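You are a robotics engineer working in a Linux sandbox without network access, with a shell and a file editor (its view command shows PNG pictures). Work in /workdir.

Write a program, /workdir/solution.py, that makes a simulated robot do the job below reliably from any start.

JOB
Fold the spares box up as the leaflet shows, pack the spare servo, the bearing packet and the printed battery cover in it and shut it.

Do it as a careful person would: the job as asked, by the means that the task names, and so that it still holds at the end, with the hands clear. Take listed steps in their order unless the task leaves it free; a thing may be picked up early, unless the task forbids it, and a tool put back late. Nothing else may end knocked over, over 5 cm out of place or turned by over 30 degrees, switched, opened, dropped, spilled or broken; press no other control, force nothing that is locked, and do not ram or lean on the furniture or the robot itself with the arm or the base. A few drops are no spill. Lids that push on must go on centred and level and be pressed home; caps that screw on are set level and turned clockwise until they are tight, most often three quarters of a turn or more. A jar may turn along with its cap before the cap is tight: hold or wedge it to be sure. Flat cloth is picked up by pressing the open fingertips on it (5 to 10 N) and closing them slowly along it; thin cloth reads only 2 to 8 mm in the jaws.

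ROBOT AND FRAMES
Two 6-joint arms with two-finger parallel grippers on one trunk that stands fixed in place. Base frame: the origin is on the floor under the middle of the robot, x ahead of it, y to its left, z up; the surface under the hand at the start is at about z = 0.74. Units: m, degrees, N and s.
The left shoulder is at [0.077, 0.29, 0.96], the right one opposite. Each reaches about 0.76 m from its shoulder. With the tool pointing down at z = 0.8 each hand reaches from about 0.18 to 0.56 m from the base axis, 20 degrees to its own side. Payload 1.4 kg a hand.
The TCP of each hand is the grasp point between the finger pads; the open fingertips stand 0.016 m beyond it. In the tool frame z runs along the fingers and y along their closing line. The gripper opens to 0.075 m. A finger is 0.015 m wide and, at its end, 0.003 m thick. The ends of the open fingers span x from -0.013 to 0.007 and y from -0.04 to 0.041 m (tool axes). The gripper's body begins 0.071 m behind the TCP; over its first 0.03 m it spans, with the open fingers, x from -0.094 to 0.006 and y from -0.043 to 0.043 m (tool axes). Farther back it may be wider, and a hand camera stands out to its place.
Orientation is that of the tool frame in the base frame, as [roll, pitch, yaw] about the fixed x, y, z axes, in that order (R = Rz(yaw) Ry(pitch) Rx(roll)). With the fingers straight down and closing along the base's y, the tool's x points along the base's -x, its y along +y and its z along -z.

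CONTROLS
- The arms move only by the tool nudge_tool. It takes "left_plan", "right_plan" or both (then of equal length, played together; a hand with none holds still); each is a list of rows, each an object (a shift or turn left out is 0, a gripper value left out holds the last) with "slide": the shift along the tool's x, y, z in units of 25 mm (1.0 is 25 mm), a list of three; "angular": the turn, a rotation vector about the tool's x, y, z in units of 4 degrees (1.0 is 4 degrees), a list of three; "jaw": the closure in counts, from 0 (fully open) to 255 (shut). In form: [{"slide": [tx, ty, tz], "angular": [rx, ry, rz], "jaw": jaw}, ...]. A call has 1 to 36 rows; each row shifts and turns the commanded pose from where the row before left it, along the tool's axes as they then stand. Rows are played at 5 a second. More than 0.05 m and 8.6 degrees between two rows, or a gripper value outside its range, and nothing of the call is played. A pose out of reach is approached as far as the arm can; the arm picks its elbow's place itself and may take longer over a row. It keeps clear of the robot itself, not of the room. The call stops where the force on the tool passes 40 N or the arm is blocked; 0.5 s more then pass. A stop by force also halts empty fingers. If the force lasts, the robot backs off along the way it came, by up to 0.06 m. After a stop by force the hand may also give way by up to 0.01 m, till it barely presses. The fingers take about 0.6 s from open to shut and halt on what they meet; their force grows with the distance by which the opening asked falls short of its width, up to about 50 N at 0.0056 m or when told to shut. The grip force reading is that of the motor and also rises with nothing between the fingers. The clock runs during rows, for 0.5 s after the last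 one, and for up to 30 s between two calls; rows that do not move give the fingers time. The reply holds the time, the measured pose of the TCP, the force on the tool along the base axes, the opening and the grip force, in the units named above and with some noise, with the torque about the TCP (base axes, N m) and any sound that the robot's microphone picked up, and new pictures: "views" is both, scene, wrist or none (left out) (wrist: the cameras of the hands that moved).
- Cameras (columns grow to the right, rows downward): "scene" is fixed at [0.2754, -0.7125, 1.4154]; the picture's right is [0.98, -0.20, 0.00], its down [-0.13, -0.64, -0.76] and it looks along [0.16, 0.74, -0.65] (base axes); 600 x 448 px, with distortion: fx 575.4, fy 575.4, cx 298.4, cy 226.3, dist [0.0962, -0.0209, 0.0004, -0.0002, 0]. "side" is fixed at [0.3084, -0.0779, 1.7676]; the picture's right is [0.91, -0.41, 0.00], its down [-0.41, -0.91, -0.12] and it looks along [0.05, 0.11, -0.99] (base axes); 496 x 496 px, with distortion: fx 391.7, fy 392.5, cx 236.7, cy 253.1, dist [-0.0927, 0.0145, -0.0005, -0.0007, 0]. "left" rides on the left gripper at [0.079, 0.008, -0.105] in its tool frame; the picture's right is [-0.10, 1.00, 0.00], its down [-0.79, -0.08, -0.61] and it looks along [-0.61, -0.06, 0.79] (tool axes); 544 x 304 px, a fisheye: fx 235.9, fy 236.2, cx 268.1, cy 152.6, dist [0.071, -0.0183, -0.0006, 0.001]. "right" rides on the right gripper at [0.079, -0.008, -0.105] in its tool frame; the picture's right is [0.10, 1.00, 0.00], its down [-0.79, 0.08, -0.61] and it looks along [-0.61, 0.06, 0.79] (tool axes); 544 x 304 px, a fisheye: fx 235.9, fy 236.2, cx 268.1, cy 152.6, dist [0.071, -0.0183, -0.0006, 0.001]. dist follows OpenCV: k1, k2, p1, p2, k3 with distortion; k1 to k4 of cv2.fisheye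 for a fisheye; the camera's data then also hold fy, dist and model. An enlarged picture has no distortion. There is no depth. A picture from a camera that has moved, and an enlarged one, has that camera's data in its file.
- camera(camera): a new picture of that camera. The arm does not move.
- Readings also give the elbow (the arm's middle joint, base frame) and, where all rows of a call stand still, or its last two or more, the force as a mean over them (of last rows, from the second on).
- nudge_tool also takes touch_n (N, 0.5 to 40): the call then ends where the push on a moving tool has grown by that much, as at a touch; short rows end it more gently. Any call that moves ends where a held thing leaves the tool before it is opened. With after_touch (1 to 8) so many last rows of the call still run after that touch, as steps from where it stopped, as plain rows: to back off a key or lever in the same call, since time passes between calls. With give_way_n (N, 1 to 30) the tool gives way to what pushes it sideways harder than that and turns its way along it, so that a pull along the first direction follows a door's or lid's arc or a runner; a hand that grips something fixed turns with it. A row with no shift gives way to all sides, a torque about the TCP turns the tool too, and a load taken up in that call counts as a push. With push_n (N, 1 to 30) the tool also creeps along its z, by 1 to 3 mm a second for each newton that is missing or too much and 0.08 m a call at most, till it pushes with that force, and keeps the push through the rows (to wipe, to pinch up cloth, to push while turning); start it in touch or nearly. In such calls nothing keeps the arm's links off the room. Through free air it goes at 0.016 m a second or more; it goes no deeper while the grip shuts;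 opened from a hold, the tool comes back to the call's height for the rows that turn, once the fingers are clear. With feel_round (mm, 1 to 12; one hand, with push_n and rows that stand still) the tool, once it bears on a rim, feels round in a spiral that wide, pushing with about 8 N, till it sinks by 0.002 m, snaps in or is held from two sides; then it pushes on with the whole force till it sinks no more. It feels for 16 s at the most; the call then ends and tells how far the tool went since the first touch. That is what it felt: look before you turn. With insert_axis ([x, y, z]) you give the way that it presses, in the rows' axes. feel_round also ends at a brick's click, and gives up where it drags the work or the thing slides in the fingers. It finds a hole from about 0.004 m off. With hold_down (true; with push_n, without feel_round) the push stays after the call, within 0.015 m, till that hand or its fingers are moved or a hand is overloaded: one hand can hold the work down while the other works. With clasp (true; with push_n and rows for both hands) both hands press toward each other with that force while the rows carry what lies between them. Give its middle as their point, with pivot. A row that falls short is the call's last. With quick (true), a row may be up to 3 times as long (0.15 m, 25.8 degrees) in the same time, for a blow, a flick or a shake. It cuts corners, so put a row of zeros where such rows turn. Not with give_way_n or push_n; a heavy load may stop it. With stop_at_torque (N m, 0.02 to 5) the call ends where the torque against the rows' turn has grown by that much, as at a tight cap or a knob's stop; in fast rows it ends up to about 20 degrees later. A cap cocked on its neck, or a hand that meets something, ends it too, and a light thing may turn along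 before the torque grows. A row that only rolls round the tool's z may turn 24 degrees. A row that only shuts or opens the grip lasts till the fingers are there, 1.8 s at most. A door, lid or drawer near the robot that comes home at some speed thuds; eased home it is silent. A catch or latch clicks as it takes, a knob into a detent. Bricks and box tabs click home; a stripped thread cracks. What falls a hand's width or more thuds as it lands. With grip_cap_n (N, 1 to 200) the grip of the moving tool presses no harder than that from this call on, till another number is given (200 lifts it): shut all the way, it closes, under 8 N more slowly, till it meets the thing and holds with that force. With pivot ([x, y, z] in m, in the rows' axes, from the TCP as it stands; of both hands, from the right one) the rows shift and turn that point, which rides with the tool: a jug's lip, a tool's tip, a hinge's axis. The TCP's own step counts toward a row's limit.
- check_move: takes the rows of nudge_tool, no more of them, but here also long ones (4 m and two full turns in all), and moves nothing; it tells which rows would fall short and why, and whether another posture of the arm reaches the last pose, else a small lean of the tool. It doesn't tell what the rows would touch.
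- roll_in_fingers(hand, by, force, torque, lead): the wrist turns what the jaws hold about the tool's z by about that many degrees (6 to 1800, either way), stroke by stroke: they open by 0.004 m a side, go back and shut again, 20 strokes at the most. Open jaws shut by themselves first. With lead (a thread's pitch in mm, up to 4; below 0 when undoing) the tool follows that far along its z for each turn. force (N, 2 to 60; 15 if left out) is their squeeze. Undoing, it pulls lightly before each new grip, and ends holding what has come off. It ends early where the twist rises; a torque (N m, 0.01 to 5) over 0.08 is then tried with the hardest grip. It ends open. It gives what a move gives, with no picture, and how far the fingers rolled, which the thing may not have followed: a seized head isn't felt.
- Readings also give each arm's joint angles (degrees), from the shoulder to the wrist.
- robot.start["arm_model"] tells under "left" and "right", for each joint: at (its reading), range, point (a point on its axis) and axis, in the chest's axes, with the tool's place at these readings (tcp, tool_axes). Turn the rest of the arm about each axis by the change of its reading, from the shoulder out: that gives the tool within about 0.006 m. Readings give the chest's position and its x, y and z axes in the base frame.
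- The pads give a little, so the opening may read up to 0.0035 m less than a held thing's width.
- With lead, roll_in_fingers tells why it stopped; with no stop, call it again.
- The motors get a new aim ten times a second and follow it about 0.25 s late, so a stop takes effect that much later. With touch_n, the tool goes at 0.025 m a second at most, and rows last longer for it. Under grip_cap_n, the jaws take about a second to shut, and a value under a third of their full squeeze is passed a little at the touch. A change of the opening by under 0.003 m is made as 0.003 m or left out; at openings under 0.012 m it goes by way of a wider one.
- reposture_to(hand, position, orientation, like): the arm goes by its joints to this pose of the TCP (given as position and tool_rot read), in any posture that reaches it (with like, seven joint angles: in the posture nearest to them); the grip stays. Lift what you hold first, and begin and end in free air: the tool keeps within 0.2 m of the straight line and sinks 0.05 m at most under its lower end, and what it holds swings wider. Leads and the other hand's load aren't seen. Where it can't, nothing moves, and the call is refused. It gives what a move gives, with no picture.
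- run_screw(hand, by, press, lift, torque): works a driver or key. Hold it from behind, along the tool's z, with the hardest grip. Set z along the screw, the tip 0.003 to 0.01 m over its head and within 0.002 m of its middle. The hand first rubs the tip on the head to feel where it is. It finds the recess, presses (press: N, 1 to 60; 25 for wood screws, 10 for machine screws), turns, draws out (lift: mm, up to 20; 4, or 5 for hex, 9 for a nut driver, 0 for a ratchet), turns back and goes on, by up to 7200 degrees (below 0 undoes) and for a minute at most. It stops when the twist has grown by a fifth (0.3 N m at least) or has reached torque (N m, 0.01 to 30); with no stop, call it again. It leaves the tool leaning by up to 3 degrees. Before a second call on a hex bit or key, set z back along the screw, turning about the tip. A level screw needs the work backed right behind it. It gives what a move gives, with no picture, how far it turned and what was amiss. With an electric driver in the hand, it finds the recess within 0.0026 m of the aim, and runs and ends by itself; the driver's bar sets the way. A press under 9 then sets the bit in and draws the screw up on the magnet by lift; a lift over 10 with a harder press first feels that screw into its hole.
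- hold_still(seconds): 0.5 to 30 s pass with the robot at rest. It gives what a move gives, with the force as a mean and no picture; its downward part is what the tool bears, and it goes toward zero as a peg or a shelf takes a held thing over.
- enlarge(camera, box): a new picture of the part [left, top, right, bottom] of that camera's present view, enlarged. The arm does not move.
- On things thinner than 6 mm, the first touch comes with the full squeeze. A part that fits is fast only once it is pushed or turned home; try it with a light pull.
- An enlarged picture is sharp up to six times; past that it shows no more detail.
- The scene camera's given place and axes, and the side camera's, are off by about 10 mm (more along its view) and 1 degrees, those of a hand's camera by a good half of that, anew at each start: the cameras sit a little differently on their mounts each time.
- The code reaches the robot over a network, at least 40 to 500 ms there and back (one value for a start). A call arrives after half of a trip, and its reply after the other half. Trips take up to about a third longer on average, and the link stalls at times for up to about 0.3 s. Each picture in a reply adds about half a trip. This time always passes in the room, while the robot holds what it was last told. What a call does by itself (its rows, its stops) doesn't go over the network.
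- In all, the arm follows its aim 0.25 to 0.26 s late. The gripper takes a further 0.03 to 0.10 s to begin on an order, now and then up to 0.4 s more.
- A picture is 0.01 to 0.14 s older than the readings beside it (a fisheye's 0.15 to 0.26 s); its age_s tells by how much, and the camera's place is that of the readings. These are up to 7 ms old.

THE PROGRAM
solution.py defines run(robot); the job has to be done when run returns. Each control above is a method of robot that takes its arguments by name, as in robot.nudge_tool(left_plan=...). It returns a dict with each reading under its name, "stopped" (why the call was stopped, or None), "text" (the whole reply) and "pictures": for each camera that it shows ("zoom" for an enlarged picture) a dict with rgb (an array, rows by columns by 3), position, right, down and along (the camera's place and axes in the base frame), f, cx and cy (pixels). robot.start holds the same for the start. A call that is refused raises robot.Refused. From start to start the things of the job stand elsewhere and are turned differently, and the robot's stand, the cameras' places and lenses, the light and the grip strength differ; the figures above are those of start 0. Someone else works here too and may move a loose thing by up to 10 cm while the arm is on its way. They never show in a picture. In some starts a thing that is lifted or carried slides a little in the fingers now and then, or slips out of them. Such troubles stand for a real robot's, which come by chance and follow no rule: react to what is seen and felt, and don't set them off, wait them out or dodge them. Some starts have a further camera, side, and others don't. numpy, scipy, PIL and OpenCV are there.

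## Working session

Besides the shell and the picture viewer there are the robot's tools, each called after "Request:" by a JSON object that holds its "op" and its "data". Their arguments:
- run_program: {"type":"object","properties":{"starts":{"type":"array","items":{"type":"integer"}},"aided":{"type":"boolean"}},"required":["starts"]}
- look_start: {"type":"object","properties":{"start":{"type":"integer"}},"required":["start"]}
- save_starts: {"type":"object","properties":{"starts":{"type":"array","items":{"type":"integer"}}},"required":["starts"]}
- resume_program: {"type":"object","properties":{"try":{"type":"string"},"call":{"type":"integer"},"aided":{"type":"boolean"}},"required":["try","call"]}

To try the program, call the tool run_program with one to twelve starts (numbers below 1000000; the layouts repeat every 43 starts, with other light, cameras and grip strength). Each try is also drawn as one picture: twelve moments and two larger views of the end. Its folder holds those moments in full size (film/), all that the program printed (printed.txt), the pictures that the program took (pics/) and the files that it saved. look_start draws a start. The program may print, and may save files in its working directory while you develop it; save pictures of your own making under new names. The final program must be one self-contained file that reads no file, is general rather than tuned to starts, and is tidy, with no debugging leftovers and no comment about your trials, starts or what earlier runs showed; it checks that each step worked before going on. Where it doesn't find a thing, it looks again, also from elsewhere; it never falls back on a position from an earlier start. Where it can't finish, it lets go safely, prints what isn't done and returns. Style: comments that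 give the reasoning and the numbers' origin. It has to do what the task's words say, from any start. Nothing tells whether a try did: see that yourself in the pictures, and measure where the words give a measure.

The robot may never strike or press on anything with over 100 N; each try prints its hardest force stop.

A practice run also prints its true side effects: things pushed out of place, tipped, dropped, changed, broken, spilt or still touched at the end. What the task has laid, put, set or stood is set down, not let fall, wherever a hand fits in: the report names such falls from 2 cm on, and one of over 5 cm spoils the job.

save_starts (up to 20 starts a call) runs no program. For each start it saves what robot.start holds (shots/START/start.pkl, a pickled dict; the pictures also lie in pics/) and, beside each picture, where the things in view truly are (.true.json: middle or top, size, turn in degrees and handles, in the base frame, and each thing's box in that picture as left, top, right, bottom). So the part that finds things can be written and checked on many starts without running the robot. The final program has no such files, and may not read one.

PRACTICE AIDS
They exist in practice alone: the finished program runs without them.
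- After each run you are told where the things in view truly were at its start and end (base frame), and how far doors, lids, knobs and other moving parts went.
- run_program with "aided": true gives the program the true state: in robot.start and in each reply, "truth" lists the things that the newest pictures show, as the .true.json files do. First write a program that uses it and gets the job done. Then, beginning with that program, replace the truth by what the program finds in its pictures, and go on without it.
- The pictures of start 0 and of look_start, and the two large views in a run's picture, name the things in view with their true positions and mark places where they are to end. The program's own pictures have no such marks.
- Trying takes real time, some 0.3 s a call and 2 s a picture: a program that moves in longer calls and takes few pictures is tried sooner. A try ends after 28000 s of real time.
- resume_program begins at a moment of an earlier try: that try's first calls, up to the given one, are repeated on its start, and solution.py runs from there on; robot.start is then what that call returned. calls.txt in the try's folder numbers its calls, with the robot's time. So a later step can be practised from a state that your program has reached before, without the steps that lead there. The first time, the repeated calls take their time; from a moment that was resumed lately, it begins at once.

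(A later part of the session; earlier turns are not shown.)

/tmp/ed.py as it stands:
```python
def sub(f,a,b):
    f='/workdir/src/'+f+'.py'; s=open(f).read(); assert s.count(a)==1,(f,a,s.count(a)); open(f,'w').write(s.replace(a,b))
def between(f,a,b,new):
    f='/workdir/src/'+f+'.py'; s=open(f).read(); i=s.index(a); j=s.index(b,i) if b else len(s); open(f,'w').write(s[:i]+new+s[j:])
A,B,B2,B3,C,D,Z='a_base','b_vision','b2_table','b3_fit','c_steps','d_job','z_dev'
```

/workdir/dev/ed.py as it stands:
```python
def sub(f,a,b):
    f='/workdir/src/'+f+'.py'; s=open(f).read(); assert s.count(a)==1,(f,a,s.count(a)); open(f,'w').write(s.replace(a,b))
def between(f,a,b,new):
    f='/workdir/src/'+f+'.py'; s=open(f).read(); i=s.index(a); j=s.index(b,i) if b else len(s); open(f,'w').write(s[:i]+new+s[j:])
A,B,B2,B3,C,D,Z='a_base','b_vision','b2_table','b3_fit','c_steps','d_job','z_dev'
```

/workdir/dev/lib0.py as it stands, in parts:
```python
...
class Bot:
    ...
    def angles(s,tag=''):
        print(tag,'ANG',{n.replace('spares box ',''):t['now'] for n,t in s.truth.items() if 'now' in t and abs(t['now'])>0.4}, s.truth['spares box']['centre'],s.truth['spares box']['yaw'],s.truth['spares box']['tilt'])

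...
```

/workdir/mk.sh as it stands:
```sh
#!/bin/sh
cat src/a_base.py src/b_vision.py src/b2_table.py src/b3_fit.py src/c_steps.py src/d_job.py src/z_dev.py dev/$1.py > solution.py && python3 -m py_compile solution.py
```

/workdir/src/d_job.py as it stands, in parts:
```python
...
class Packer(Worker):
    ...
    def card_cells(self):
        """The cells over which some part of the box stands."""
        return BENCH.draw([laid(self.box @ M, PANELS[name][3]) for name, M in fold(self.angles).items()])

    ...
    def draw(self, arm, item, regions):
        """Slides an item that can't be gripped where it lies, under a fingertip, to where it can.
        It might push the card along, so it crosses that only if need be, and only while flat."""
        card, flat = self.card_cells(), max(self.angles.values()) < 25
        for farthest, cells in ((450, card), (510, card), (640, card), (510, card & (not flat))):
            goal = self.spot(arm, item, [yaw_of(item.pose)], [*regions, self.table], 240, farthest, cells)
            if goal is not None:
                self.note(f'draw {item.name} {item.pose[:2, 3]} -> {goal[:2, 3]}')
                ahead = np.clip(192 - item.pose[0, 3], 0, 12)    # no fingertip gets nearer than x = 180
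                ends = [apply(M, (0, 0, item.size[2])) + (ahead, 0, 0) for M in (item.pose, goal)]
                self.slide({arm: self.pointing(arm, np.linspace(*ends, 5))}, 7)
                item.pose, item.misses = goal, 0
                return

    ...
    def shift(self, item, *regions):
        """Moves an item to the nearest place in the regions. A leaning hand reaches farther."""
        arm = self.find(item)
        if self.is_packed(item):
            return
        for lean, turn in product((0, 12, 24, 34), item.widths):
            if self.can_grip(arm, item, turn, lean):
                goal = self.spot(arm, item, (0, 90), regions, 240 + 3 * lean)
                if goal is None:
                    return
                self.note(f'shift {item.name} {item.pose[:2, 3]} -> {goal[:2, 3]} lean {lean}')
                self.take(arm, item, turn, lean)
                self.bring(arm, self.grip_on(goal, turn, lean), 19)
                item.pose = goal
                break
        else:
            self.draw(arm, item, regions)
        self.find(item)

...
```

```bash
cd /workdir && cat > /tmp/e3.py <<'EOF'
from ed import *
sub(D,"                item.pose, item.misses = goal, 0\n","                item.pose = goal\n")
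sub(D,"        card, flat = self.card_cells(), max(self.angles.values()) < 25\n","        card, flat = self.card_cells(), max(self.angles.values()) < 25\n        item.misses = 0\n")
EOF
cd /tmp && python3 e3.py; cd /workdir; ./mk.sh x17; rm -rf /tmp/src_078 && cp -r src /tmp/src_078; for f in runs/07[2-7]_start*/log.txt; do grep -H -B1 -E "left the tool|thud" $f | grep -vE "roll|^--" | cut -c1-170; done | grep -v "NOTE.*left the tool" | head; echo; grep -h "BACK OFF" runs/07[3-7]_start*/log.txt | sort | uniq -c | sort -rn; echo; grep -h "heard" runs/07[2-7]_start*/log.txt | sed 's/.*heard/heard/' | sort | uniq -c
```

```text
runs/072_start2/log.txt-27 shift servo [229.2 190.6] -> [404. 198.]
runs/072_start9/log.txt-53 shift battery cover [ 487.8 -183.7] -> [ 452. -192.]
runs/073_start2/log.txt-26 shift servo [228.8 191.5] -> [404. 204.] lean 0
runs/073_start8/log.txt-335 grip |L[189. 171.   2.] w38 F[-3.  1.  1.]

      7    BACK OFF ['act', 'shut']  the flap stays outside
      6    BACK OFF ['take', 'move']  out of reach
      5    BACK OFF ['shift', 'draw']  out of reach
      5    BACK OFF ['<lambda>', 'shift']  the grip has missed
      2    BACK OFF ['tuck_flap', 'move']  out of reach
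      2    BACK OFF ['shut', 'tuck_flap']  the lid has escaped
      2    BACK OFF ['both', 'move']  out of reach
      2    BACK OFF ['<lambda>', 'pack']  the grip has missed
      1    BACK OFF ['tuck_flap', 'move']  stopped in row 7 (right hand):
      1    BACK OFF ['take', 'move']  stopped in row 4 (left hand): 
      1    BACK OFF ['bring', 'move']  stopped in row 1 (left hand): 

     50 heard: click, click
```

```bash
cd /workdir && grep -A12 -E "^27 shift servo" runs/072_start2/log.txt | ./sq 190 | head -20; echo; grep -A10 -E "^335 grip" runs/073_start8/log.txt | ./sq 190;  echo; grep -A8 -E "^26 shift servo" runs/073_start2/log.txt | ./sq 190
```

```text
27 shift servo [229.2 190.6] -> [404 198]
 NOTE 28 stopped in row 3 (left hand): the held thing left the tool; the commanded pose is now the 
 BACK OFF ['bring', 'move'] stopped in row 3 (left hand): 
40 servo [239 177] -62 s0.77 e[0 -2]0
44 grip |L[-88 135 3] w41 F[1 -1 2]
44 shift servo [238.7 177 ] -> [404 198]
48 set down |L[76 172 4] w41 F[0 0 1]
53 servo [404 197] -2 s0.80 e[2 -4]1
56 LOOK
58 pressed |L[7 110 0] w0 F[-1 1 13] |R[9 -110 0] w0 F[0 0 12]
59 slid db[26 -36 4] |L[9 106 1] lag[-4 2 1] w0 F[-3 5 8] |R[12 -114 -1] lag[0 6 2] w0 F[-5 3 10]
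62 LOOK
65 cover [321 -183] 150 s0.88 e[-4 -1]2

335 grip |L[189 171 2] w38 F[-3 1 1]
 NOTE 337 stopped in row 1 (left hand): the held thing left the tool; the commanded pose is now the 
 BACK OFF ['bring', 'move'] stopped in row 1 (left hand): 
349 LOOK m0.03 ; db[2 1 0]
353 hold db[2 1 0] |L[161 42 -2] lag[8 -4 2] w57 F[2 1 24]
358 stroke Rw38 db[2 1 0] |R[178 -79 40] lag[1 -11 2] w75 F[4 -2 -1]
359 most Rw172 db[2 1 0] |R[177 -38 8] w20 F[-2 -1 10]
360 folded Rw89 db[2 1 0] |R[177 -96 94] w75 F[-1 0 -3]
364 LOOK m0.04 Rw=86 ;
368 hold |R[163 -46 0] lag[7 5 0] w55 F[1 -2 26]
373 stroke Lw22 |L[182 86 34] lag[2 2 8] w75 F[8 4 -2]

26 shift servo [228.8 191.5] -> [404 204] lean 0
 NOTE 29 stopped in row 4 (left hand): the held thing left the tool; the commanded pose is now the 
 BACK OFF ['take', 'move'] stopped in row 4 (left hand): 
41 servo [230 195] -33 s0.78 e[0 -2]-0
42 shift servo [230.3 195.3] -> [404 204] lean 0
45 grip |L[-99 153 3] w41 F[-2 0 1]
49 set down |L[75 176 3] w41 F[1 -1 0]
54 servo [400 206] -90 s0.77 e[-3 2]1
56 LOOK m0.02 ;
```

Request:
{"op": "run_program", "data": {"starts": [30,23,73,43,44,46,51,54,57,59,60,106], "aided": true}}

```text
start 30: the program ran to its end; ended at 977 s after 403 calls; force stops 0; side effects: none; picture: runs/078_start30/film.png
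truly, at the start (base frame, m): spares box middle [0.364, -0.091, 0.741], turned -93.0 degrees; spare servo middle [0.229, 0.113, 0.75], turned -180.0 degrees; spares box inside top [0.366, -0.091, 0.742], turned -93.0 degrees; bearing packet middle [0.379, 0.147, 0.749], turned -104.0 degrees; printed battery cover middle [0.254, -0.275, 0.749], turned 64.0 degrees; spares box right side middle [0.36, -0.204, 0.741], turned to -0.0 degrees (shut 90.0, open 0.0); spares box right front ear middle [0.271, -0.2, 0.741], turned to -0.0 degrees (shut 90.0, open 0.0); spares box right back ear middle [0.448, -0.208, 0.741], turned to 0.0 degrees (shut 90.0, open 0.0); spares box left front ear middle [0.28, 0.025, 0.741], turned to -0.0 degrees (shut 90.0, open 0.0); red plug middle [0.335, -0.362, 0.746], turned -90.0 degrees; spares box front wall middle [0.275, -0.087, 0.741], turned to -0.0 degrees (shut 90.0, open 0.0); spares box left side middle [0.369, 0.022, 0.741], turned to -0.0 degrees (shut 90.0, open 0.0); spares box wall top middle [0.246, -0.086, 0.741], turned to -0.0 degrees (shut 90.0, open 0.0); orange plug middle [0.245, -0.362, 0.746], turned -90.0 degrees; spares box back wall middle [0.454, -0.095, 0.741], turned to -0.0 degrees (shut 90.0, open 0.0); spares box inner wall middle [0.217, -0.085, 0.741], turned to -0.0 degrees (shut 90.0, open 0.0)
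truly, at the end (base frame, m): spares box middle [0.39, 0.004, 0.741], turned -87.0 degrees; spare servo middle [0.392, 0.053, 0.752], turned -179.0 degrees; spares box inside top [0.391, 0.004, 0.742], turned -87.0 degrees; printed battery cover middle [0.392, -0.04, 0.751], turned 93.0 degrees; white tray middle [0.365, 0.305, 0.758], turned -90.0 degrees; red plug middle [0.335, -0.362, 0.746], turned -90.0 degrees; orange plug middle [0.245, -0.362, 0.746], turned -90.0 degrees; spares box right side middle [0.394, -0.082, 0.768], turned to 90.2 degrees (shut 90.0, open 0.0); spares box right lid wing middle [0.397, -0.077, 0.772], turned to 94.4 degrees (shut 90.0, open 0.0); spares box right front ear middle [0.333, -0.055, 0.768], turned to 89.6 degrees (shut 90.0, open 0.0); spares box left side middle [0.386, 0.089, 0.768], turned to 91.2 degrees (shut 90.0, open 0.0); spares box left lid wing middle [0.39, 0.085, 0.772], turned to 93.7 degrees (shut 90.0, open 0.0); spares box left front ear middle [0.328, 0.057, 0.767], turned to 89.6 degrees (shut 90.0, open 0.0); black strap reel middle [0.3, 0.5, 0.755], turned -90.0 degrees; blue plug middle [0.29, -0.482, 0.746], turned -90.0 degrees; spares box wall top middle [0.33, 0.001, 0.795], turned to 87.2 degrees (shut 90.0, open 0.0)
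truly, parts that move: spares box right side turns from 90 (shut) to 0 (open) degrees: -0 at the start, -0 to 162.8 on the way, 90.2 at the end; spares box right front ear turns from 90 (shut) to 0 (open) degrees: -0 at the start, -71.7 to 161.9 on the way, 89.6 at the end; spares box right back ear turns from 90 (shut) to 0 (open) degrees: 0 at the start, -73.4 to 172.1 on the way, 89.5 at the end; spares box left front ear turns from 90 (shut) to 0 (open) degrees: -0 at the start, -66.1 to 161.8 on the way, 89.6 at the end; spares box front wall turns from 90 (shut) to 0 (open) degrees: -0 at the start, -0.1 to 90.4 on the way, 89.5 at the end; spares box left side turns from 90 (shut) to 0 (open) degrees: -0 at the start, -0 to 161.5 on the way, 91.2 at the end; spares box wall top turns from 90 (shut) to 0 (open) degrees: -0 at the start, -0 to 88.8 on the way, 87.2 at the end; spares box back wall turns from 90 (shut) to 0 (open) degrees: -0 at the start, -1.8 to 90.4 on the way, 87.9 at the end

start 23: the program ran to its end; ended at 1144 s after 439 calls; force stops 0; side effects: none; picture: runs/078_start23/film.png
truly, at the start (base frame, m): spares box middle [0.382, -0.027, 0.741], turned -65.0 degrees; spare servo middle [0.281, 0.134, 0.75], turned 25.0 degrees; spares box inside top [0.383, -0.026, 0.742], turned -65.0 degrees; bearing packet middle [0.198, 0.117, 0.749], turned 123.0 degrees; printed battery cover middle [0.406, -0.255, 0.749], turned 100.0 degrees; spares box left back ear middle [0.416, 0.113, 0.741], turned to 0.0 degrees (shut 90.0, open 0.0); spares box left side middle [0.335, 0.076, 0.741], turned to -0.0 degrees (shut 90.0, open 0.0); spares box right front ear middle [0.348, -0.166, 0.741], turned to -0.0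 degrees (shut 90.0, open 0.0); white tray middle [0.365, 0.305, 0.758], turned -90.0 degrees; spares box wall top middle [0.274, -0.076, 0.741], turned to -0.0 degrees (shut 90.0, open 0.0); spares box inner wall middle [0.248, -0.088, 0.741], turned to -0.0 degrees (shut 90.0, open 0.0); spares box front wall middle [0.301, -0.064, 0.741], turned to -0.0 degrees (shut 90.0, open 0.0); spares box left lid wing middle [0.501, 0.141, 0.741], turned to 0.0 degrees (shut 90.0, open 0.0); spares box right side middle [0.429, -0.129, 0.741], turned to -0.0 degrees (shut 90.0, open 0.0); spares box left front ear middle [0.254, 0.039, 0.741], turned to -0.0 degrees (shut 90.0, open 0.0); spares box back wall middle [0.463, 0.011, 0.741], turned to -0.0 degrees (shut 90.0, open 0.0)
truly, at the end (base frame, m): spares box middle [0.387, 0.005, 0.741], turned -88.0 degrees; spare servo middle [0.386, 0.053, 0.752], turned 2.0 degrees; spares box inside top [0.388, 0.005, 0.742], turned -88.0 degrees; bearing packet middle [0.391, 0.006, 0.751], turned -179.0 degrees; printed battery cover middle [0.393, -0.042, 0.751], turned 92.0 degrees; white tray middle [0.365, 0.305, 0.758], turned -90.0 degrees; red plug middle [0.335, -0.362, 0.746], turned -90.0 degrees; orange plug middle [0.245, -0.362, 0.746], turned -90.0 degrees; spares box right side middle [0.39, -0.08, 0.768], turned to 91.2 degrees (shut 90.0, open 0.0); spares box right lid wing middle [0.393, -0.076, 0.774], turned to 94.4 degrees (shut 90.0, open 0.0); spares box right front ear middle [0.329, -0.053, 0.767], turned to 89.6 degrees (shut 90.0, open 0.0); spares box left side middle [0.384, 0.091, 0.768], turned to 91.2 degrees (shut 90.0, open 0.0); spares box left lid wing middle [0.387, 0.086, 0.774],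 turned to 95.6 degrees (shut 90.0, open 0.0); black strap reel middle [0.3, 0.5, 0.755], turned -90.0 degrees; spares box left front ear middle [0.325, 0.059, 0.767], turned to 89.6 degrees (shut 90.0, open 0.0); blue plug middle [0.29, -0.482, 0.746], turned -90.0 degrees
truly, parts that move: spares box left back ear turns from 90 (shut) to 0 (open) degrees: 0 at the start, -75.1 to 172.1 on the way, 90.4 at the end; spares box left side turns from 90 (shut) to 0 (open) degrees: -0 at the start, -0 to 163 on the way, 91.2 at the end; spares box right front ear turns from 90 (shut) to 0 (open) degrees: -0 at the start, -71.5 to 162.5 on the way, 89.6 at the end; spares box wall top turns from 90 (shut) to 0 (open) degrees: -0 at the start, -0 to 100.1 on the way, 88.8 at the end; spares box inner wall turns from 90 (shut) to 0 (open) degrees: -0 at the start, -0 to 109.5 on the way, 90.5 at the end; spares box front wall turns from 90 (shut) to 0 (open) degrees: -0 at the start, -0 to 90.4 on the way, 89.5 at the end; spares box left lid wing turns from 90 (shut) to 0 (open) degrees: 0 at the start, 0 to 172 on the way, 95.6 at the end; spares box right side turns from 90 (shut) to 0 (open) degrees: -0 at the start, -0 to 162.7 on the way, 91.2 at the end

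start 73: the program ran to its end; ended at 1127 s after 519 calls; force stops 0; side effects: none; picture: runs/078_start73/film.png
truly, at the start (base frame, m): spares box middle [0.364, -0.091, 0.741], turned -93.0 degrees; spare servo middle [0.229, 0.113, 0.75], turned -180.0 degrees; spares box inside top [0.366, -0.091, 0.742], turned -93.0 degrees; bearing packet middle [0.379, 0.147, 0.749], turned -104.0 degrees; printed battery cover middle [0.254, -0.275, 0.749], turned 64.0 degrees; spares box right side middle [0.36, -0.204, 0.741], turned to -0.0 degrees (shut 90.0, open 0.0); spares box right front ear middle [0.271, -0.2, 0.741], turned to -0.0 degrees (shut 90.0, open 0.0); spares box left front ear middle [0.28, 0.025, 0.741], turned to -0.0 degrees (shut 90.0, open 0.0); spares box left side middle [0.369, 0.022, 0.741], turned to -0.0 degrees (shut 90.0, open 0.0); spares box right back ear middle [0.448, -0.208, 0.741], turned to 0.0 degrees (shut 90.0, open 0.0); red plug middle [0.335, -0.362, 0.746], turned -90.0 degrees; spares box front wall middle [0.275, -0.087, 0.741], turned to -0.0 degrees (shut 90.0, open 0.0); spares box wall top middle [0.246, -0.086, 0.741], turned to -0.0 degrees (shut 90.0, open 0.0); spares box back wall middle [0.454, -0.095, 0.741], turned to -0.0 degrees (shut 90.0, open 0.0); orange plug middle [0.245, -0.362, 0.746], turned -90.0 degrees; spares box left back ear middle [0.458, 0.018, 0.741], turned to 0.0 degrees (shut 90.0, open 0.0)
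truly, at the end (base frame, m): spares box middle [0.388, -0.001, 0.741], turned -87.0 degrees; spare servo middle [0.39, 0.046, 0.752], turned -178.0 degrees; spares box inside top [0.389, -0.001, 0.742], turned -87.0 degrees; printed battery cover middle [0.39, -0.047, 0.751], turned 92.0 degrees; white tray middle [0.365, 0.305, 0.758], turned -90.0 degrees; red plug middle [0.335, -0.362, 0.746], turned -90.0 degrees; orange plug middle [0.245, -0.362, 0.746], turned -90.0 degrees; spares box right side middle [0.393, -0.087, 0.768], turned to 91.0 degrees (shut 90.0, open 0.0); spares box right lid wing middle [0.396, -0.082, 0.772], turned to 94.7 degrees (shut 90.0, open 0.0); spares box right front ear middle [0.331, -0.06, 0.767], turned to 89.6 degrees (shut 90.0, open 0.0); spares box left side middle [0.384, 0.084, 0.768], turned to 91.2 degrees (shut 90.0, open 0.0); spares box left lid wing middle [0.387, 0.081, 0.772], turned to 92.7 degrees (shut 90.0, open 0.0); spares box left front ear middle [0.326, 0.052, 0.767], turned to 89.6 degrees (shut 90.0, open 0.0); black strap reel middle [0.3, 0.5, 0.755], turned -90.0 degrees; blue plug middle [0.29, -0.482, 0.746], turned -90.0 degrees; spares box wall top middle [0.328, -0.004, 0.795], turned to 86.5 degrees (shut 90.0, open 0.0)
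truly, parts that move: spares box right side turns from 90 (shut) to 0 (open) degrees: -0 at the start, -0 to 161.4 on the way, 91 at the end; spares box right front ear turns from 90 (shut) to 0 (open) degrees: -0 at the start, -66.6 to 163.2 on the way, 89.6 at the end; spares box left front ear turns from 90 (shut) to 0 (open) degrees: -0 at the start, -70.4 to 161.8 on the way, 89.6 at the end; spares box left side turns from 90 (shut) to 0 (open) degrees: -0 at the start, -0 to 162.7 on the way, 91.2 at the end; spares box right back ear turns from 90 (shut) to 0 (open) degrees: 0 at the start, -66.6 to 172.1 on the way, 89.6 at the end; spares box front wall turns from 90 (shut) to 0 (open) degrees: -0 at the start, -0.2 to 90.4 on the way, 89.5 at the end; spares box wall top turns from 90 (shut) to 0 (open) degrees: -0 at the start, -0 to 88.2 on the way, 86.5 at the end; spares box back wall turns from 90 (shut) to 0 (open) degrees: -0 at the start, -1.8 to 90.5 on the way, 87.9 at the end

start 43: the program ran to its end; ended at 961 s after 390 calls; force stops 0; side effects: none; picture: runs/078_start43/film.png
truly, at the start (base frame, m): spares box middle [0.364, -0.033, 0.741], turned -106.0 degrees; spare servo middle [0.254, 0.191, 0.75], turned -93.0 degrees; spares box inside top [0.365, -0.034, 0.742], turned -106.0 degrees; bearing packet middle [0.397, 0.179, 0.749], turned -88.0 degrees; printed battery cover middle [0.354, -0.241, 0.749], turned -85.0 degrees; spares box right side middle [0.332, -0.142, 0.741], turned to -0.0 degrees (shut 90.0, open 0.0); spares box right back ear middle [0.417, -0.166, 0.741], turned to 0.0 degrees (shut 90.0, open 0.0); spares box right front ear middle [0.247, -0.117, 0.741], turned to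 -0.0 degrees (shut 90.0, open 0.0); spares box back wall middle [0.449, -0.058, 0.741], turned to -0.0 degrees (shut 90.0, open 0.0); red plug middle [0.385, -0.312, 0.746], turned -90.0 degrees; spares box right lid wing middle [0.506, -0.182, 0.741], turned to 0.0 degrees (shut 90.0, open 0.0); orange plug middle [0.295, -0.312, 0.746], turned -90.0 degrees; spares box front wall middle [0.278, -0.009, 0.741], turned to -0.0 degrees (shut 90.0, open 0.0); spares box left front ear middle [0.31, 0.1, 0.741], turned to -0.0 degrees (shut 90.0, open 0.0); spares box lid middle [0.532, -0.082, 0.741], turned to -0.0 degrees (shut 90.0, open 0.0); spares box wall top middle [0.25, 0.0, 0.741], turned to -0.0 degrees (shut 90.0, open 0.0)
truly, at the end (base frame, m): spares box middle [0.379, 0.002, 0.741], turned -92.0 degrees; spare servo middle [0.386, 0.054, 0.752], turned -1.0 degrees; spares box inside top [0.38, 0.002, 0.742], turned -92.0 degrees; bearing packet middle [0.379, 0.004, 0.751], turned 178.0 degrees; printed battery cover middle [0.38, -0.043, 0.751], turned -91.0 degrees; orange plug middle [0.295, -0.312, 0.746], turned -90.0 degrees; red plug middle [0.385, -0.312, 0.746], turned -90.0 degrees; yellow plug middle [0.25, -0.432, 0.746], turned -90.0 degrees; white tray middle [0.415, 0.355, 0.758], turned -90.0 degrees; blue plug middle [0.34, -0.432, 0.746], turned -90.0 degrees; spares box left side middle [0.382, 0.088, 0.768], turned to 91.1 degrees (shut 90.0, open 0.0); spares box left lid wing middle [0.385, 0.083, 0.772], turned to 94.7 degrees (shut 90.0, open 0.0); spares box left front ear middle [0.321, 0.06, 0.767], turned to 89.6 degrees (shut 90.0, open 0.0); spares box right side middle [0.377, -0.084, 0.768], turned to 89.7 degrees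 (shut 90.0, open 0.0); spares box right lid wing middle [0.38, -0.079, 0.772], turned to 94.8 degrees (shut 90.0, open 0.0); spares box right front ear middle [0.318, -0.053, 0.768], turned to 89.6 degrees (shut 90.0, open 0.0)
truly, parts that move: spares box right side turns from 90 (shut) to 0 (open) degrees: -0 at the start, -0 to 163.2 on the way, 89.7 at the end; spares box right back ear turns from 90 (shut) to 0 (open) degrees: 0 at the start, -77.3 to 172.1 on the way, 89.7 at the end; spares box right front ear turns from 90 (shut) to 0 (open) degrees: -0 at the start, -73.1 to 163.4 on the way, 89.6 at the end; spares box back wall turns from 90 (shut) to 0 (open) degrees: -0 at the start, -1.7 to 90.5 on the way, 87.9 at the end; spares box right lid wing turns from 90 (shut) to 0 (open) degrees: 0 at the start, 0 to 172 on the way, 94.8 at the end; spares box front wall turns from 90 (shut) to 0 (open) degrees: -0 at the start, -0.1 to 90.4 on the way, 89.5 at the end; spares box left front ear turns from 90 (shut) to 0 (open) degrees: -0 at the start, -72.2 to 162.4 on the way, 89.6 at the end; spares box lid turns from 90 (shut) to 0 (open) degrees: -0 at the start, -0.2 to 95.1 on the way, 95.1 at the end

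start 44: the program ran to its end; ended at 1037 s after 423 calls; force stops 0; side effects: none; picture: runs/078_start44/film.png
truly, at the start (base frame, m): spares box middle [0.391, 0.093, 0.741], turned -90.0 degrees; spare servo middle [0.327, 0.283, 0.75], turned -10.0 degrees; spares box inside top [0.392, 0.093, 0.742], turned -90.0 degrees; bearing packet middle [0.438, 0.278, 0.749], turned 166.0 degrees; printed battery cover middle [0.293, -0.112, 0.749], turned -59.0 degrees; spares box right front ear middle [0.303, -0.02, 0.741], turned to -0.0 degrees (shut 90.0, open 0.0); spares box wall top middle [0.273, 0.092, 0.741], turned to -0.0 degrees (shut 90.0, open 0.0); spares box inner wall middle [0.244, 0.092, 0.741], turned to -0.0 degrees (shut 90.0, open 0.0); spares box front wall middle [0.302, 0.092, 0.741], turned to -0.0 degrees (shut 90.0, open 0.0); spares box right side middle [0.392, -0.02, 0.741], turned to -0.0 degrees (shut 90.0, open 0.0); orange plug middle [0.295, -0.212, 0.746], turned -90.0 degrees; spares box left front ear middle [0.301, 0.205, 0.741], turned to -0.0 degrees (shut 90.0, open 0.0); spares box right back ear middle [0.481, -0.019, 0.741], turned to 0.0 degrees (shut 90.0, open 0.0); white tray middle [0.415, 0.455, 0.758], turned -90.0 degrees; spares box left side middle [0.39, 0.206, 0.741], turned to -0.0 degrees (shut 90.0, open 0.0); red plug middle [0.385, -0.212, 0.746], turned -90.0 degrees
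truly, at the end (base frame, m): spares box middle [0.394, 0.002, 0.741], turned -93.0 degrees; spare servo middle [0.403, 0.051, 0.752], turned -7.0 degrees; bearing packet middle [0.397, 0.006, 0.751], turned -3.0 degrees; printed battery cover middle [0.396, -0.043, 0.751], turned -96.0 degrees; orange plug middle [0.295, -0.212, 0.746], turned -90.0 degrees; blue plug middle [0.34, -0.332, 0.746], turned -90.0 degrees; yellow plug middle [0.25, -0.332, 0.746], turned -90.0 degrees; red plug middle [0.385, -0.212, 0.746], turned -90.0 degrees; spares box left side middle [0.4, 0.088, 0.768], turned to 91.3 degrees (shut 90.0, open 0.0); spares box left lid wing middle [0.403, 0.083, 0.772], turned to 94.5 degrees (shut 90.0, open 0.0); spares box left front ear middle [0.338, 0.062, 0.767], turned to 89.6 degrees (shut 90.0, open 0.0); spares box right side middle [0.389, -0.084, 0.768], turned to 89.6 degrees (shut 90.0, open 0.0); spares box right lid wing middle [0.393, -0.079, 0.772], turned to 94.8 degrees (shut 90.0, open 0.0); white tray middle [0.415, 0.455, 0.758], turned -90.0 degrees; spares box right front ear middle [0.331, -0.051, 0.768], turned to 89.6 degrees (shut 90.0, open 0.0); spares box wall top middle [0.334, 0.006, 0.795], turned to 88.0 degrees (shut 90.0, open 0.0)
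truly, parts that move: spares box right front ear turns from 90 (shut) to 0 (open) degrees: -0 at the start, -72.3 to 162 on the way, 89.6 at the end; spares box wall top turns from 90 (shut) to 0 (open) degrees: -0 at the start, -0 to 99.7 on the way, 88 at the end; spares box inner wall turns from 90 (shut) to 0 (open) degrees: -0 at the start, -0 to 109.1 on the way, 91.2 at the end; spares box front wall turns from 90 (shut) to 0 (open) degrees: -0 at the start, -0.3 to 90.5 on the way, 89.5 at the end; spares box right side turns from 90 (shut) to 0 (open) degrees: -0 at the start, -0 to 163.1 on the way, 89.6 at the end; spares box left front ear turns from 90 (shut) to 0 (open) degrees: -0 at the start, -72.1 to 163 on the way, 89.6 at the end; spares box right back ear turns from 90 (shut) to 0 (open) degrees: 0 at the start, -75.7 to 172.1 on the way, 89.5 at the end; spares box left side turns from 90 (shut) to 0 (open) degrees: -0 at the start, -0 to 162.9 on the way, 91.3 at the end

start 46: the program ran to its end; ended at 1049 s after 375 calls; force stops 0; side effects: none; picture: runs/078_start46/film.png
truly, at the start (base frame, m): spares box middle [0.349, 0.038, 0.741], turned -61.0 degrees; spare servo middle [0.279, 0.243, 0.75], turned 92.0 degrees; spares box inside top [0.35, 0.038, 0.742], turned -61.0 degrees; bearing packet middle [0.39, 0.245, 0.749], turned -96.0 degrees; printed battery cover middle [0.258, -0.188, 0.749], turned 87.0 degrees; spares box front wall middle [0.271, -0.006, 0.741], turned to -0.0 degrees (shut 90.0, open 0.0); spares box wall top middle [0.246, -0.02, 0.741], turned to -0.0 degrees (shut 90.0, open 0.0); spares box inner wall middle [0.22, -0.034, 0.741], turned to -0.0 degrees (shut 90.0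, open 0.0); spares box right front ear middle [0.327, -0.104, 0.741], turned to -0.0 degrees (shut 90.0, open 0.0); spares box left front ear middle [0.216, 0.093, 0.741], turned to -0.0 degrees (shut 90.0, open 0.0); spares box right side middle [0.404, -0.061, 0.741], turned to -0.0 degrees (shut 90.0, open 0.0); spares box left back ear middle [0.371, 0.179, 0.741], turned to 0.0 degrees (shut 90.0, open 0.0); spares box left side middle [0.294, 0.136, 0.741], turned to -0.0 degrees (shut 90.0, open 0.0); spares box left lid wing middle [0.454, 0.214, 0.741], turned to 0.0 degrees (shut 90.0, open 0.0); spares box back wall middle [0.427, 0.081, 0.741], turned to -0.0 degrees (shut 90.0, open 0.0); spares box right back ear middle [0.482, -0.017, 0.741], turned to 0.0 degrees (shut 90.0, open 0.0)
truly, at the end (base frame, m): spares box middle [0.379, 0.011, 0.741], turned -93.0 degrees; spare servo middle [0.386, 0.059, 0.752], turned 175.0 degrees; bearing packet middle [0.383, 0.012, 0.751], turned 178.0 degrees; printed battery cover middle [0.383, -0.033, 0.751], turned 87.0 degrees; orange plug middle [0.245, -0.262, 0.746], turned -90.0 degrees; red plug middle [0.335, -0.262, 0.746], turned -90.0 degrees; blue plug middle [0.29, -0.382, 0.746], turned -90.0 degrees; yellow plug middle [0.2, -0.382, 0.746], turned -90.0 degrees; white tray middle [0.365, 0.405, 0.758], turned -90.0 degrees; spares box left side middle [0.384, 0.096, 0.768], turned to 91.3 degrees (shut 90.0, open 0.0); spares box left lid wing middle [0.386, 0.091, 0.775], turned to 94.9 degrees (shut 90.0, open 0.0); spares box left front ear middle [0.323, 0.07, 0.767], turned to 89.6 degrees (shut 90.0, open 0.0); spares box right side middle [0.374, -0.076, 0.768], turned to 89.4 degrees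 (shut 90.0, open 0.0); spares box right lid wing middle [0.377, -0.07, 0.775], turned to 95.2 degrees (shut 90.0, open 0.0); spares box right front ear middle [0.316, -0.043, 0.768], turned to 89.6 degrees (shut 90.0, open 0.0); spares box wall top middle [0.319, 0.014, 0.795], turned to 86.8 degrees (shut 90.0, open 0.0)
truly, parts that move: spares box front wall turns from 90 (shut) to 0 (open) degrees: -0 at the start, -0.5 to 90.4 on the way, 89.5 at the end; spares box wall top turns from 90 (shut) to 0 (open) degrees: -0 at the start, -0 to 88.4 on the way, 86.8 at the end; spares box inner wall turns from 90 (shut) to 0 (open) degrees: -0 at the start, -0 to 108.3 on the way, 92.4 at the end; spares box right front ear turns from 90 (shut) to 0 (open) degrees: -0 at the start, -72.2 to 164.1 on the way, 89.6 at the end; spares box left front ear turns from 90 (shut) to 0 (open) degrees: -0 at the start, -72.1 to 162.1 on the way, 89.6 at the end; spares box right side turns from 90 (shut) to 0 (open) degrees: -0 at the start, -0 to 163 on the way, 89.4 at the end; spares box left back ear turns from 90 (shut) to 0 (open) degrees: 0 at the start, -75.3 to 172 on the way, 90.8 at the end; spares box left side turns from 90 (shut) to 0 (open) degrees: -0 at the start, -0 to 163 on the way, 91.3 at the end

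start 51: the program ran to its end; ended at 1156 s after 442 calls; force stops 0; side effects: none; picture: runs/078_start51/film.png
truly, at the start (base frame, m): spares box middle [0.336, 0.021, 0.741], turned -58.0 degrees; spare servo middle [0.307, 0.2, 0.75], turned 13.0 degrees; spares box inside top [0.337, 0.021, 0.742], turned -58.0 degrees; bearing packet middle [0.406, 0.205, 0.751], turned 106.0 degrees; printed battery cover middle [0.376, -0.231, 0.749], turned -15.0 degrees; spares box left back ear middle [0.351, 0.163, 0.741], turned to 0.0 degrees (shut 90.0, open 0.0); spares box right front ear middle [0.321, -0.122, 0.741], turned to -0.0 degrees (shut 90.0, open 0.0); spares box right side middle [0.396, -0.075, 0.741], turned to -0.0 degrees (shut 90.0, open 0.0); spares box left lid wing middle [0.433, 0.202, 0.741], turned to -0.0 degrees (shut 90.0, open 0.0); spares box front wall middle [0.261, -0.027, 0.741], turned to -0.0 degrees (shut 90.0, open 0.0); spares box wall top middle [0.236, -0.042, 0.741], turned to -0.0 degrees (shut 90.0, open 0.0); spares box left side middle [0.276, 0.117, 0.741], turned to 0.0 degrees (shut 90.0, open 0.0); spares box inner wall middle [0.211, -0.058, 0.741], turned to -0.0 degrees (shut 90.0, open 0.0); spares box back wall middle [0.412, 0.068, 0.741], turned to -0.0 degrees (shut 90.0, open 0.0); spares box right back ear middle [0.471, -0.028, 0.741], turned to 0.0 degrees (shut 90.0, open 0.0); spares box lid middle [0.484, 0.113, 0.741], turned to 0.0 degrees (shut 90.0, open 0.0)
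truly, at the end (base frame, m): spares box middle [0.387, -0.006, 0.741], turned -93.0 degrees; spare servo middle [0.394, 0.042, 0.752], turned -4.0 degrees; spares box inside top [0.388, -0.006, 0.742], turned -93.0 degrees; bearing packet middle [0.388, -0.004, 0.751], turned -2.0 degrees; printed battery cover middle [0.387, -0.051, 0.751], turned -93.0 degrees; orange plug middle [0.295, -0.312, 0.746], turned -90.0 degrees; red plug middle [0.385, -0.312, 0.746], turned -90.0 degrees; white tray middle [0.415, 0.355, 0.758], turned -90.0 degrees; yellow plug middle [0.25, -0.432, 0.746], turned -90.0 degrees; blue plug middle [0.34, -0.432, 0.746], turned -90.0 degrees; spares box right side middle [0.382, -0.092, 0.768], turned to 90.5 degrees (shut 90.0, open 0.0); spares box left side middle [0.391, 0.079, 0.768], turned to 91.0 degrees (shut 90.0, open 0.0); spares box right lid wing middle [0.385, -0.087, 0.772], turned to 94.8 degrees (shut 90.0, open 0.0); spares box left lid wing middle [0.395, 0.074, 0.772], turned to 94.7 degrees (shut 90.0, open 0.0); spares box left front ear middle [0.33, 0.053, 0.767], turned to 89.6 degrees (shut 90.0, open 0.0); spares box right front ear middle [0.324, -0.059, 0.767], turned to 89.6 degrees (shut 90.0, open 0.0)
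truly, parts that move: spares box left back ear turns from 90 (shut) to 0 (open) degrees: 0 at the start, -73 to 172.1 on the way, 89.6 at the end; spares box right front ear turns from 90 (shut) to 0 (open) degrees: -0 at the start, -71.8 to 163.5 on the way, 89.6 at the end; spares box right side turns from 90 (shut) to 0 (open) degrees: -0 at the start, -0 to 162.9 on the way, 90.5 at the end; spares box left lid wing turns from 90 (shut) to 0 (open) degrees: -0 at the start, -0 to 172 on the way, 94.7 at the end; spares box front wall turns from 90 (shut) to 0 (open) degrees: -0 at the start, -0.3 to 90.5 on the way, 89.5 at the end; spares box wall top turns from 90 (shut) to 0 (open) degrees: -0 at the start, -0 to 87.5 on the way, 85.9 at the end; spares box left side turns from 90 (shut) to 0 (open) degrees: 0 at the start, 0 to 162.9 on the way, 91 at the end; spares box inner wall turns from 90 (shut) to 0 (open) degrees: -0 at the start, -0 to 109.8 on the way, 93.4 at the end

start 54: the program ran to its end; ended at 1021 s after 429 calls; force stops 0; side effects: none; picture: runs/078_start54/film.png
truly, at the start (base frame, m): spares box middle [0.369, 0.061, 0.741], turned -61.0 degrees; spare servo middle [0.316, 0.241, 0.75], turned -44.0 degrees; spares box inside top [0.37, 0.061, 0.742], turned -61.0 degrees; bearing packet middle [0.58, 0.241, 0.751], turned 49.0 degrees; printed battery cover middle [0.475, -0.143, 0.749], turned -144.0 degrees; spares box wall top middle [0.265, 0.004, 0.741], turned to -0.0 degrees (shut 90.0, open 0.0); spares box inner wall middle [0.24, -0.01, 0.741], turned to -0.0 degrees (shut 90.0, open 0.0); spares box front wall middle [0.291, 0.018, 0.741], turned to -0.0 degrees (shut 90.0, open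 0.0); spares box right front ear middle [0.345, -0.081, 0.741], turned to -0.0 degrees (shut 90.0, open 0.0); spares box left side middle [0.315, 0.16, 0.741], turned to 0.0 degrees (shut 90.0, open 0.0); spares box left back ear middle [0.393, 0.202, 0.741], turned to 0.0 degrees (shut 90.0, open 0.0); spares box right side middle [0.423, -0.038, 0.741], turned to -0.0 degrees (shut 90.0, open 0.0); spares box left front ear middle [0.237, 0.117, 0.741], turned to -0.0 degrees (shut 90.0, open 0.0); spares box left lid wing middle [0.476, 0.236, 0.741], turned to 0.0 degrees (shut 90.0, open 0.0); spares box back wall middle [0.447, 0.104, 0.741], turned to -0.0 degrees (shut 90.0, open 0.0); spares box right back ear middle [0.501, 0.004, 0.741], turned to 0.0 degrees (shut 90.0, open 0.0)
truly, at the end (base frame, m): spares box middle [0.394, -0.001, 0.741], turned -91.0 degrees; spare servo middle [0.401, 0.047, 0.752], turned -4.0 degrees; spares box inside top [0.395, -0.001, 0.742], turned -91.0 degrees; bearing packet middle [0.395, 0.001, 0.751], turned -2.0 degrees; printed battery cover middle [0.397, -0.051, 0.751], turned -92.0 degrees; orange plug middle [0.345, -0.262, 0.746], turned -90.0 degrees; yellow plug middle [0.3, -0.382, 0.746], turned -90.0 degrees; red plug middle [0.435, -0.262, 0.746], turned -90.0 degrees; blue plug middle [0.39, -0.382, 0.746], turned -90.0 degrees; spares box right side middle [0.392, -0.086, 0.768], turned to 90.1 degrees (shut 90.0, open 0.0); spares box left side middle [0.396, 0.085, 0.768], turned to 90.8 degrees (shut 90.0, open 0.0); spares box right lid wing middle [0.395, -0.082, 0.772], turned to 92.2 degrees (shut 90.0, open 0.0); spares box left lid wing middle [0.399, 0.08, 0.772], turned to 94.4 degrees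 (shut 90.0, open 0.0); spares box left front ear middle [0.335, 0.057, 0.767], turned to 89.6 degrees (shut 90.0, open 0.0); white tray middle [0.465, 0.405, 0.758], turned -90.0 degrees; spares box wall top middle [0.334, 0.001, 0.795], turned to 87.2 degrees (shut 90.0, open 0.0)
truly, parts that move: spares box wall top turns from 90 (shut) to 0 (open) degrees: -0 at the start, -0 to 88.9 on the way, 87.2 at the end; spares box inner wall turns from 90 (shut) to 0 (open) degrees: -0 at the start, -0 to 108.7 on the way, 92 at the end; spares box front wall turns from 90 (shut) to 0 (open) degrees: -0 at the start, -0 to 90.5 on the way, 89.5 at the end; spares box right front ear turns from 90 (shut) to 0 (open) degrees: -0 at the start, -71.7 to 161.6 on the way, 89.6 at the end; spares box left side turns from 90 (shut) to 0 (open) degrees: 0 at the start, 0 to 162.7 on the way, 90.8 at the end; spares box left back ear turns from 90 (shut) to 0 (open) degrees: 0 at the start, -71.6 to 172.1 on the way, 89.6 at the end; spares box right side turns from 90 (shut) to 0 (open) degrees: -0 at the start, -0 to 162.9 on the way, 90.1 at the end; spares box left front ear turns from 90 (shut) to 0 (open) degrees: -0 at the start, -71.2 to 163.6 on the way, 89.6 at the end

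start 57: the program ran to its end; ended at 1132 s after 396 calls; force stops 0; side effects: none; picture: runs/078_start57/film.png
truly, at the start (base frame, m): spares box middle [0.328, 0.016, 0.741], turned -111.0 degrees; spare servo middle [0.269, 0.178, 0.752], turned 143.0 degrees; spares box inside top [0.329, 0.015, 0.742], turned -111.0 degrees; bearing packet middle [0.571, 0.186, 0.749], turned -152.0 degrees; printed battery cover middle [0.27, -0.217, 0.749], turned 29.0 degrees; spares box right side middle [0.287, -0.09, 0.741], turned to 0.0 degrees (shut 90.0, open 0.0); spares box right front ear middle [0.205, -0.057, 0.741], turned to 0.0 degrees (shut 90.0, open 0.0); spares box left front ear middle [0.286, 0.153, 0.741], turned to -0.0 degrees (shut 90.0, open 0.0); spares box front wall middle [0.245, 0.048, 0.741], turned to -0.0 degrees (shut 90.0, open 0.0); spares box left side middle [0.369, 0.121, 0.741], turned to -0.0 degrees (shut 90.0, open 0.0); spares box right back ear middle [0.37, -0.121, 0.741], turned to 0.0 degrees (shut 90.0, open 0.0); spares box wall top middle [0.218, 0.059, 0.741], turned to -0.0 degrees (shut 90.0, open 0.0); spares box inner wall middle [0.191, 0.069, 0.741], turned to -0.0 degrees (shut 90.0, open 0.0); spares box back wall middle [0.411, -0.016, 0.741], turned to -0.0 degrees (shut 90.0, open 0.0); spares box left back ear middle [0.452, 0.089, 0.741], turned to 0.0 degrees (shut 90.0, open 0.0); spares box right lid wing middle [0.457, -0.144, 0.741], turned to 0.0 degrees (shut 90.0, open 0.0)
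truly, at the end (base frame, m): spares box middle [0.381, 0.002, 0.741], turned -94.0 degrees; spare servo middle [0.389, 0.05, 0.752], turned 173.0 degrees; spares box inside top [0.382, 0.002, 0.742], turned -94.0 degrees; bearing packet middle [0.384, 0.002, 0.751], turned 177.0 degrees; orange plug middle [0.295, -0.312, 0.746], turned -90.0 degrees; red plug middle [0.385, -0.312, 0.746], turned -90.0 degrees; white tray middle [0.415, 0.355, 0.758], turned -90.0 degrees; yellow plug middle [0.25, -0.432, 0.746], turned -90.0 degrees; blue plug middle [0.34, -0.432, 0.746], turned -90.0 degrees; spares box left lid wing middle [0.388, 0.083, 0.775], turned to 92.3 degrees (shut 90.0, open 0.0); spares box left side middle [0.386, 0.087, 0.768], turned to 91.3 degrees (shut 90.0, open 0.0); spares box left front ear middle [0.325, 0.061, 0.767], turned to 89.6 degrees (shut 90.0, open 0.0); spares box right side middle [0.375, -0.084, 0.768], turned to 89.4 degrees (shut 90.0, open 0.0); spares box right lid wing middle [0.378, -0.079, 0.775], turned to 95.8 degrees (shut 90.0, open 0.0); spares box right front ear middle [0.317, -0.051, 0.768], turned to 89.6 degrees (shut 90.0, open 0.0); spares box wall top middle [0.321, 0.005, 0.795], turned to 86.9 degrees (shut 90.0, open 0.0)
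truly, parts that move: spares box right side turns from 90 (shut) to 0 (open) degrees: 0 at the start, 0 to 163.1 on the way, 89.4 at the end; spares box right front ear turns from 90 (shut) to 0 (open) degrees: 0 at the start, -72.7 to 163.2 on the way, 89.6 at the end; spares box left front ear turns from 90 (shut) to 0 (open) degrees: -0 at the start, -71.8 to 163.1 on the way, 89.6 at the end; spares box front wall turns from 90 (shut) to 0 (open) degrees: -0 at the start, -0.2 to 90.5 on the way, 89.5 at the end; spares box left side turns from 90 (shut) to 0 (open) degrees: -0 at the start, -0 to 162.9 on the way, 91.3 at the end; spares box right back ear turns from 90 (shut) to 0 (open) degrees: 0 at the start, -76.5 to 172.1 on the way, 89.7 at the end; spares box wall top turns from 90 (shut) to 0 (open) degrees: -0 at the start, -0 to 98.7 on the way, 86.9 at the end; spares box inner wall turns from 90 (shut) to 0 (open) degrees: -0 at the start, -0 to 108.4 on the way, 92.3 at the end

start 59: the program ran to its end; ended at 1030 s after 411 calls; force stops 0; side effects: none; picture: runs/078_start59/film.png
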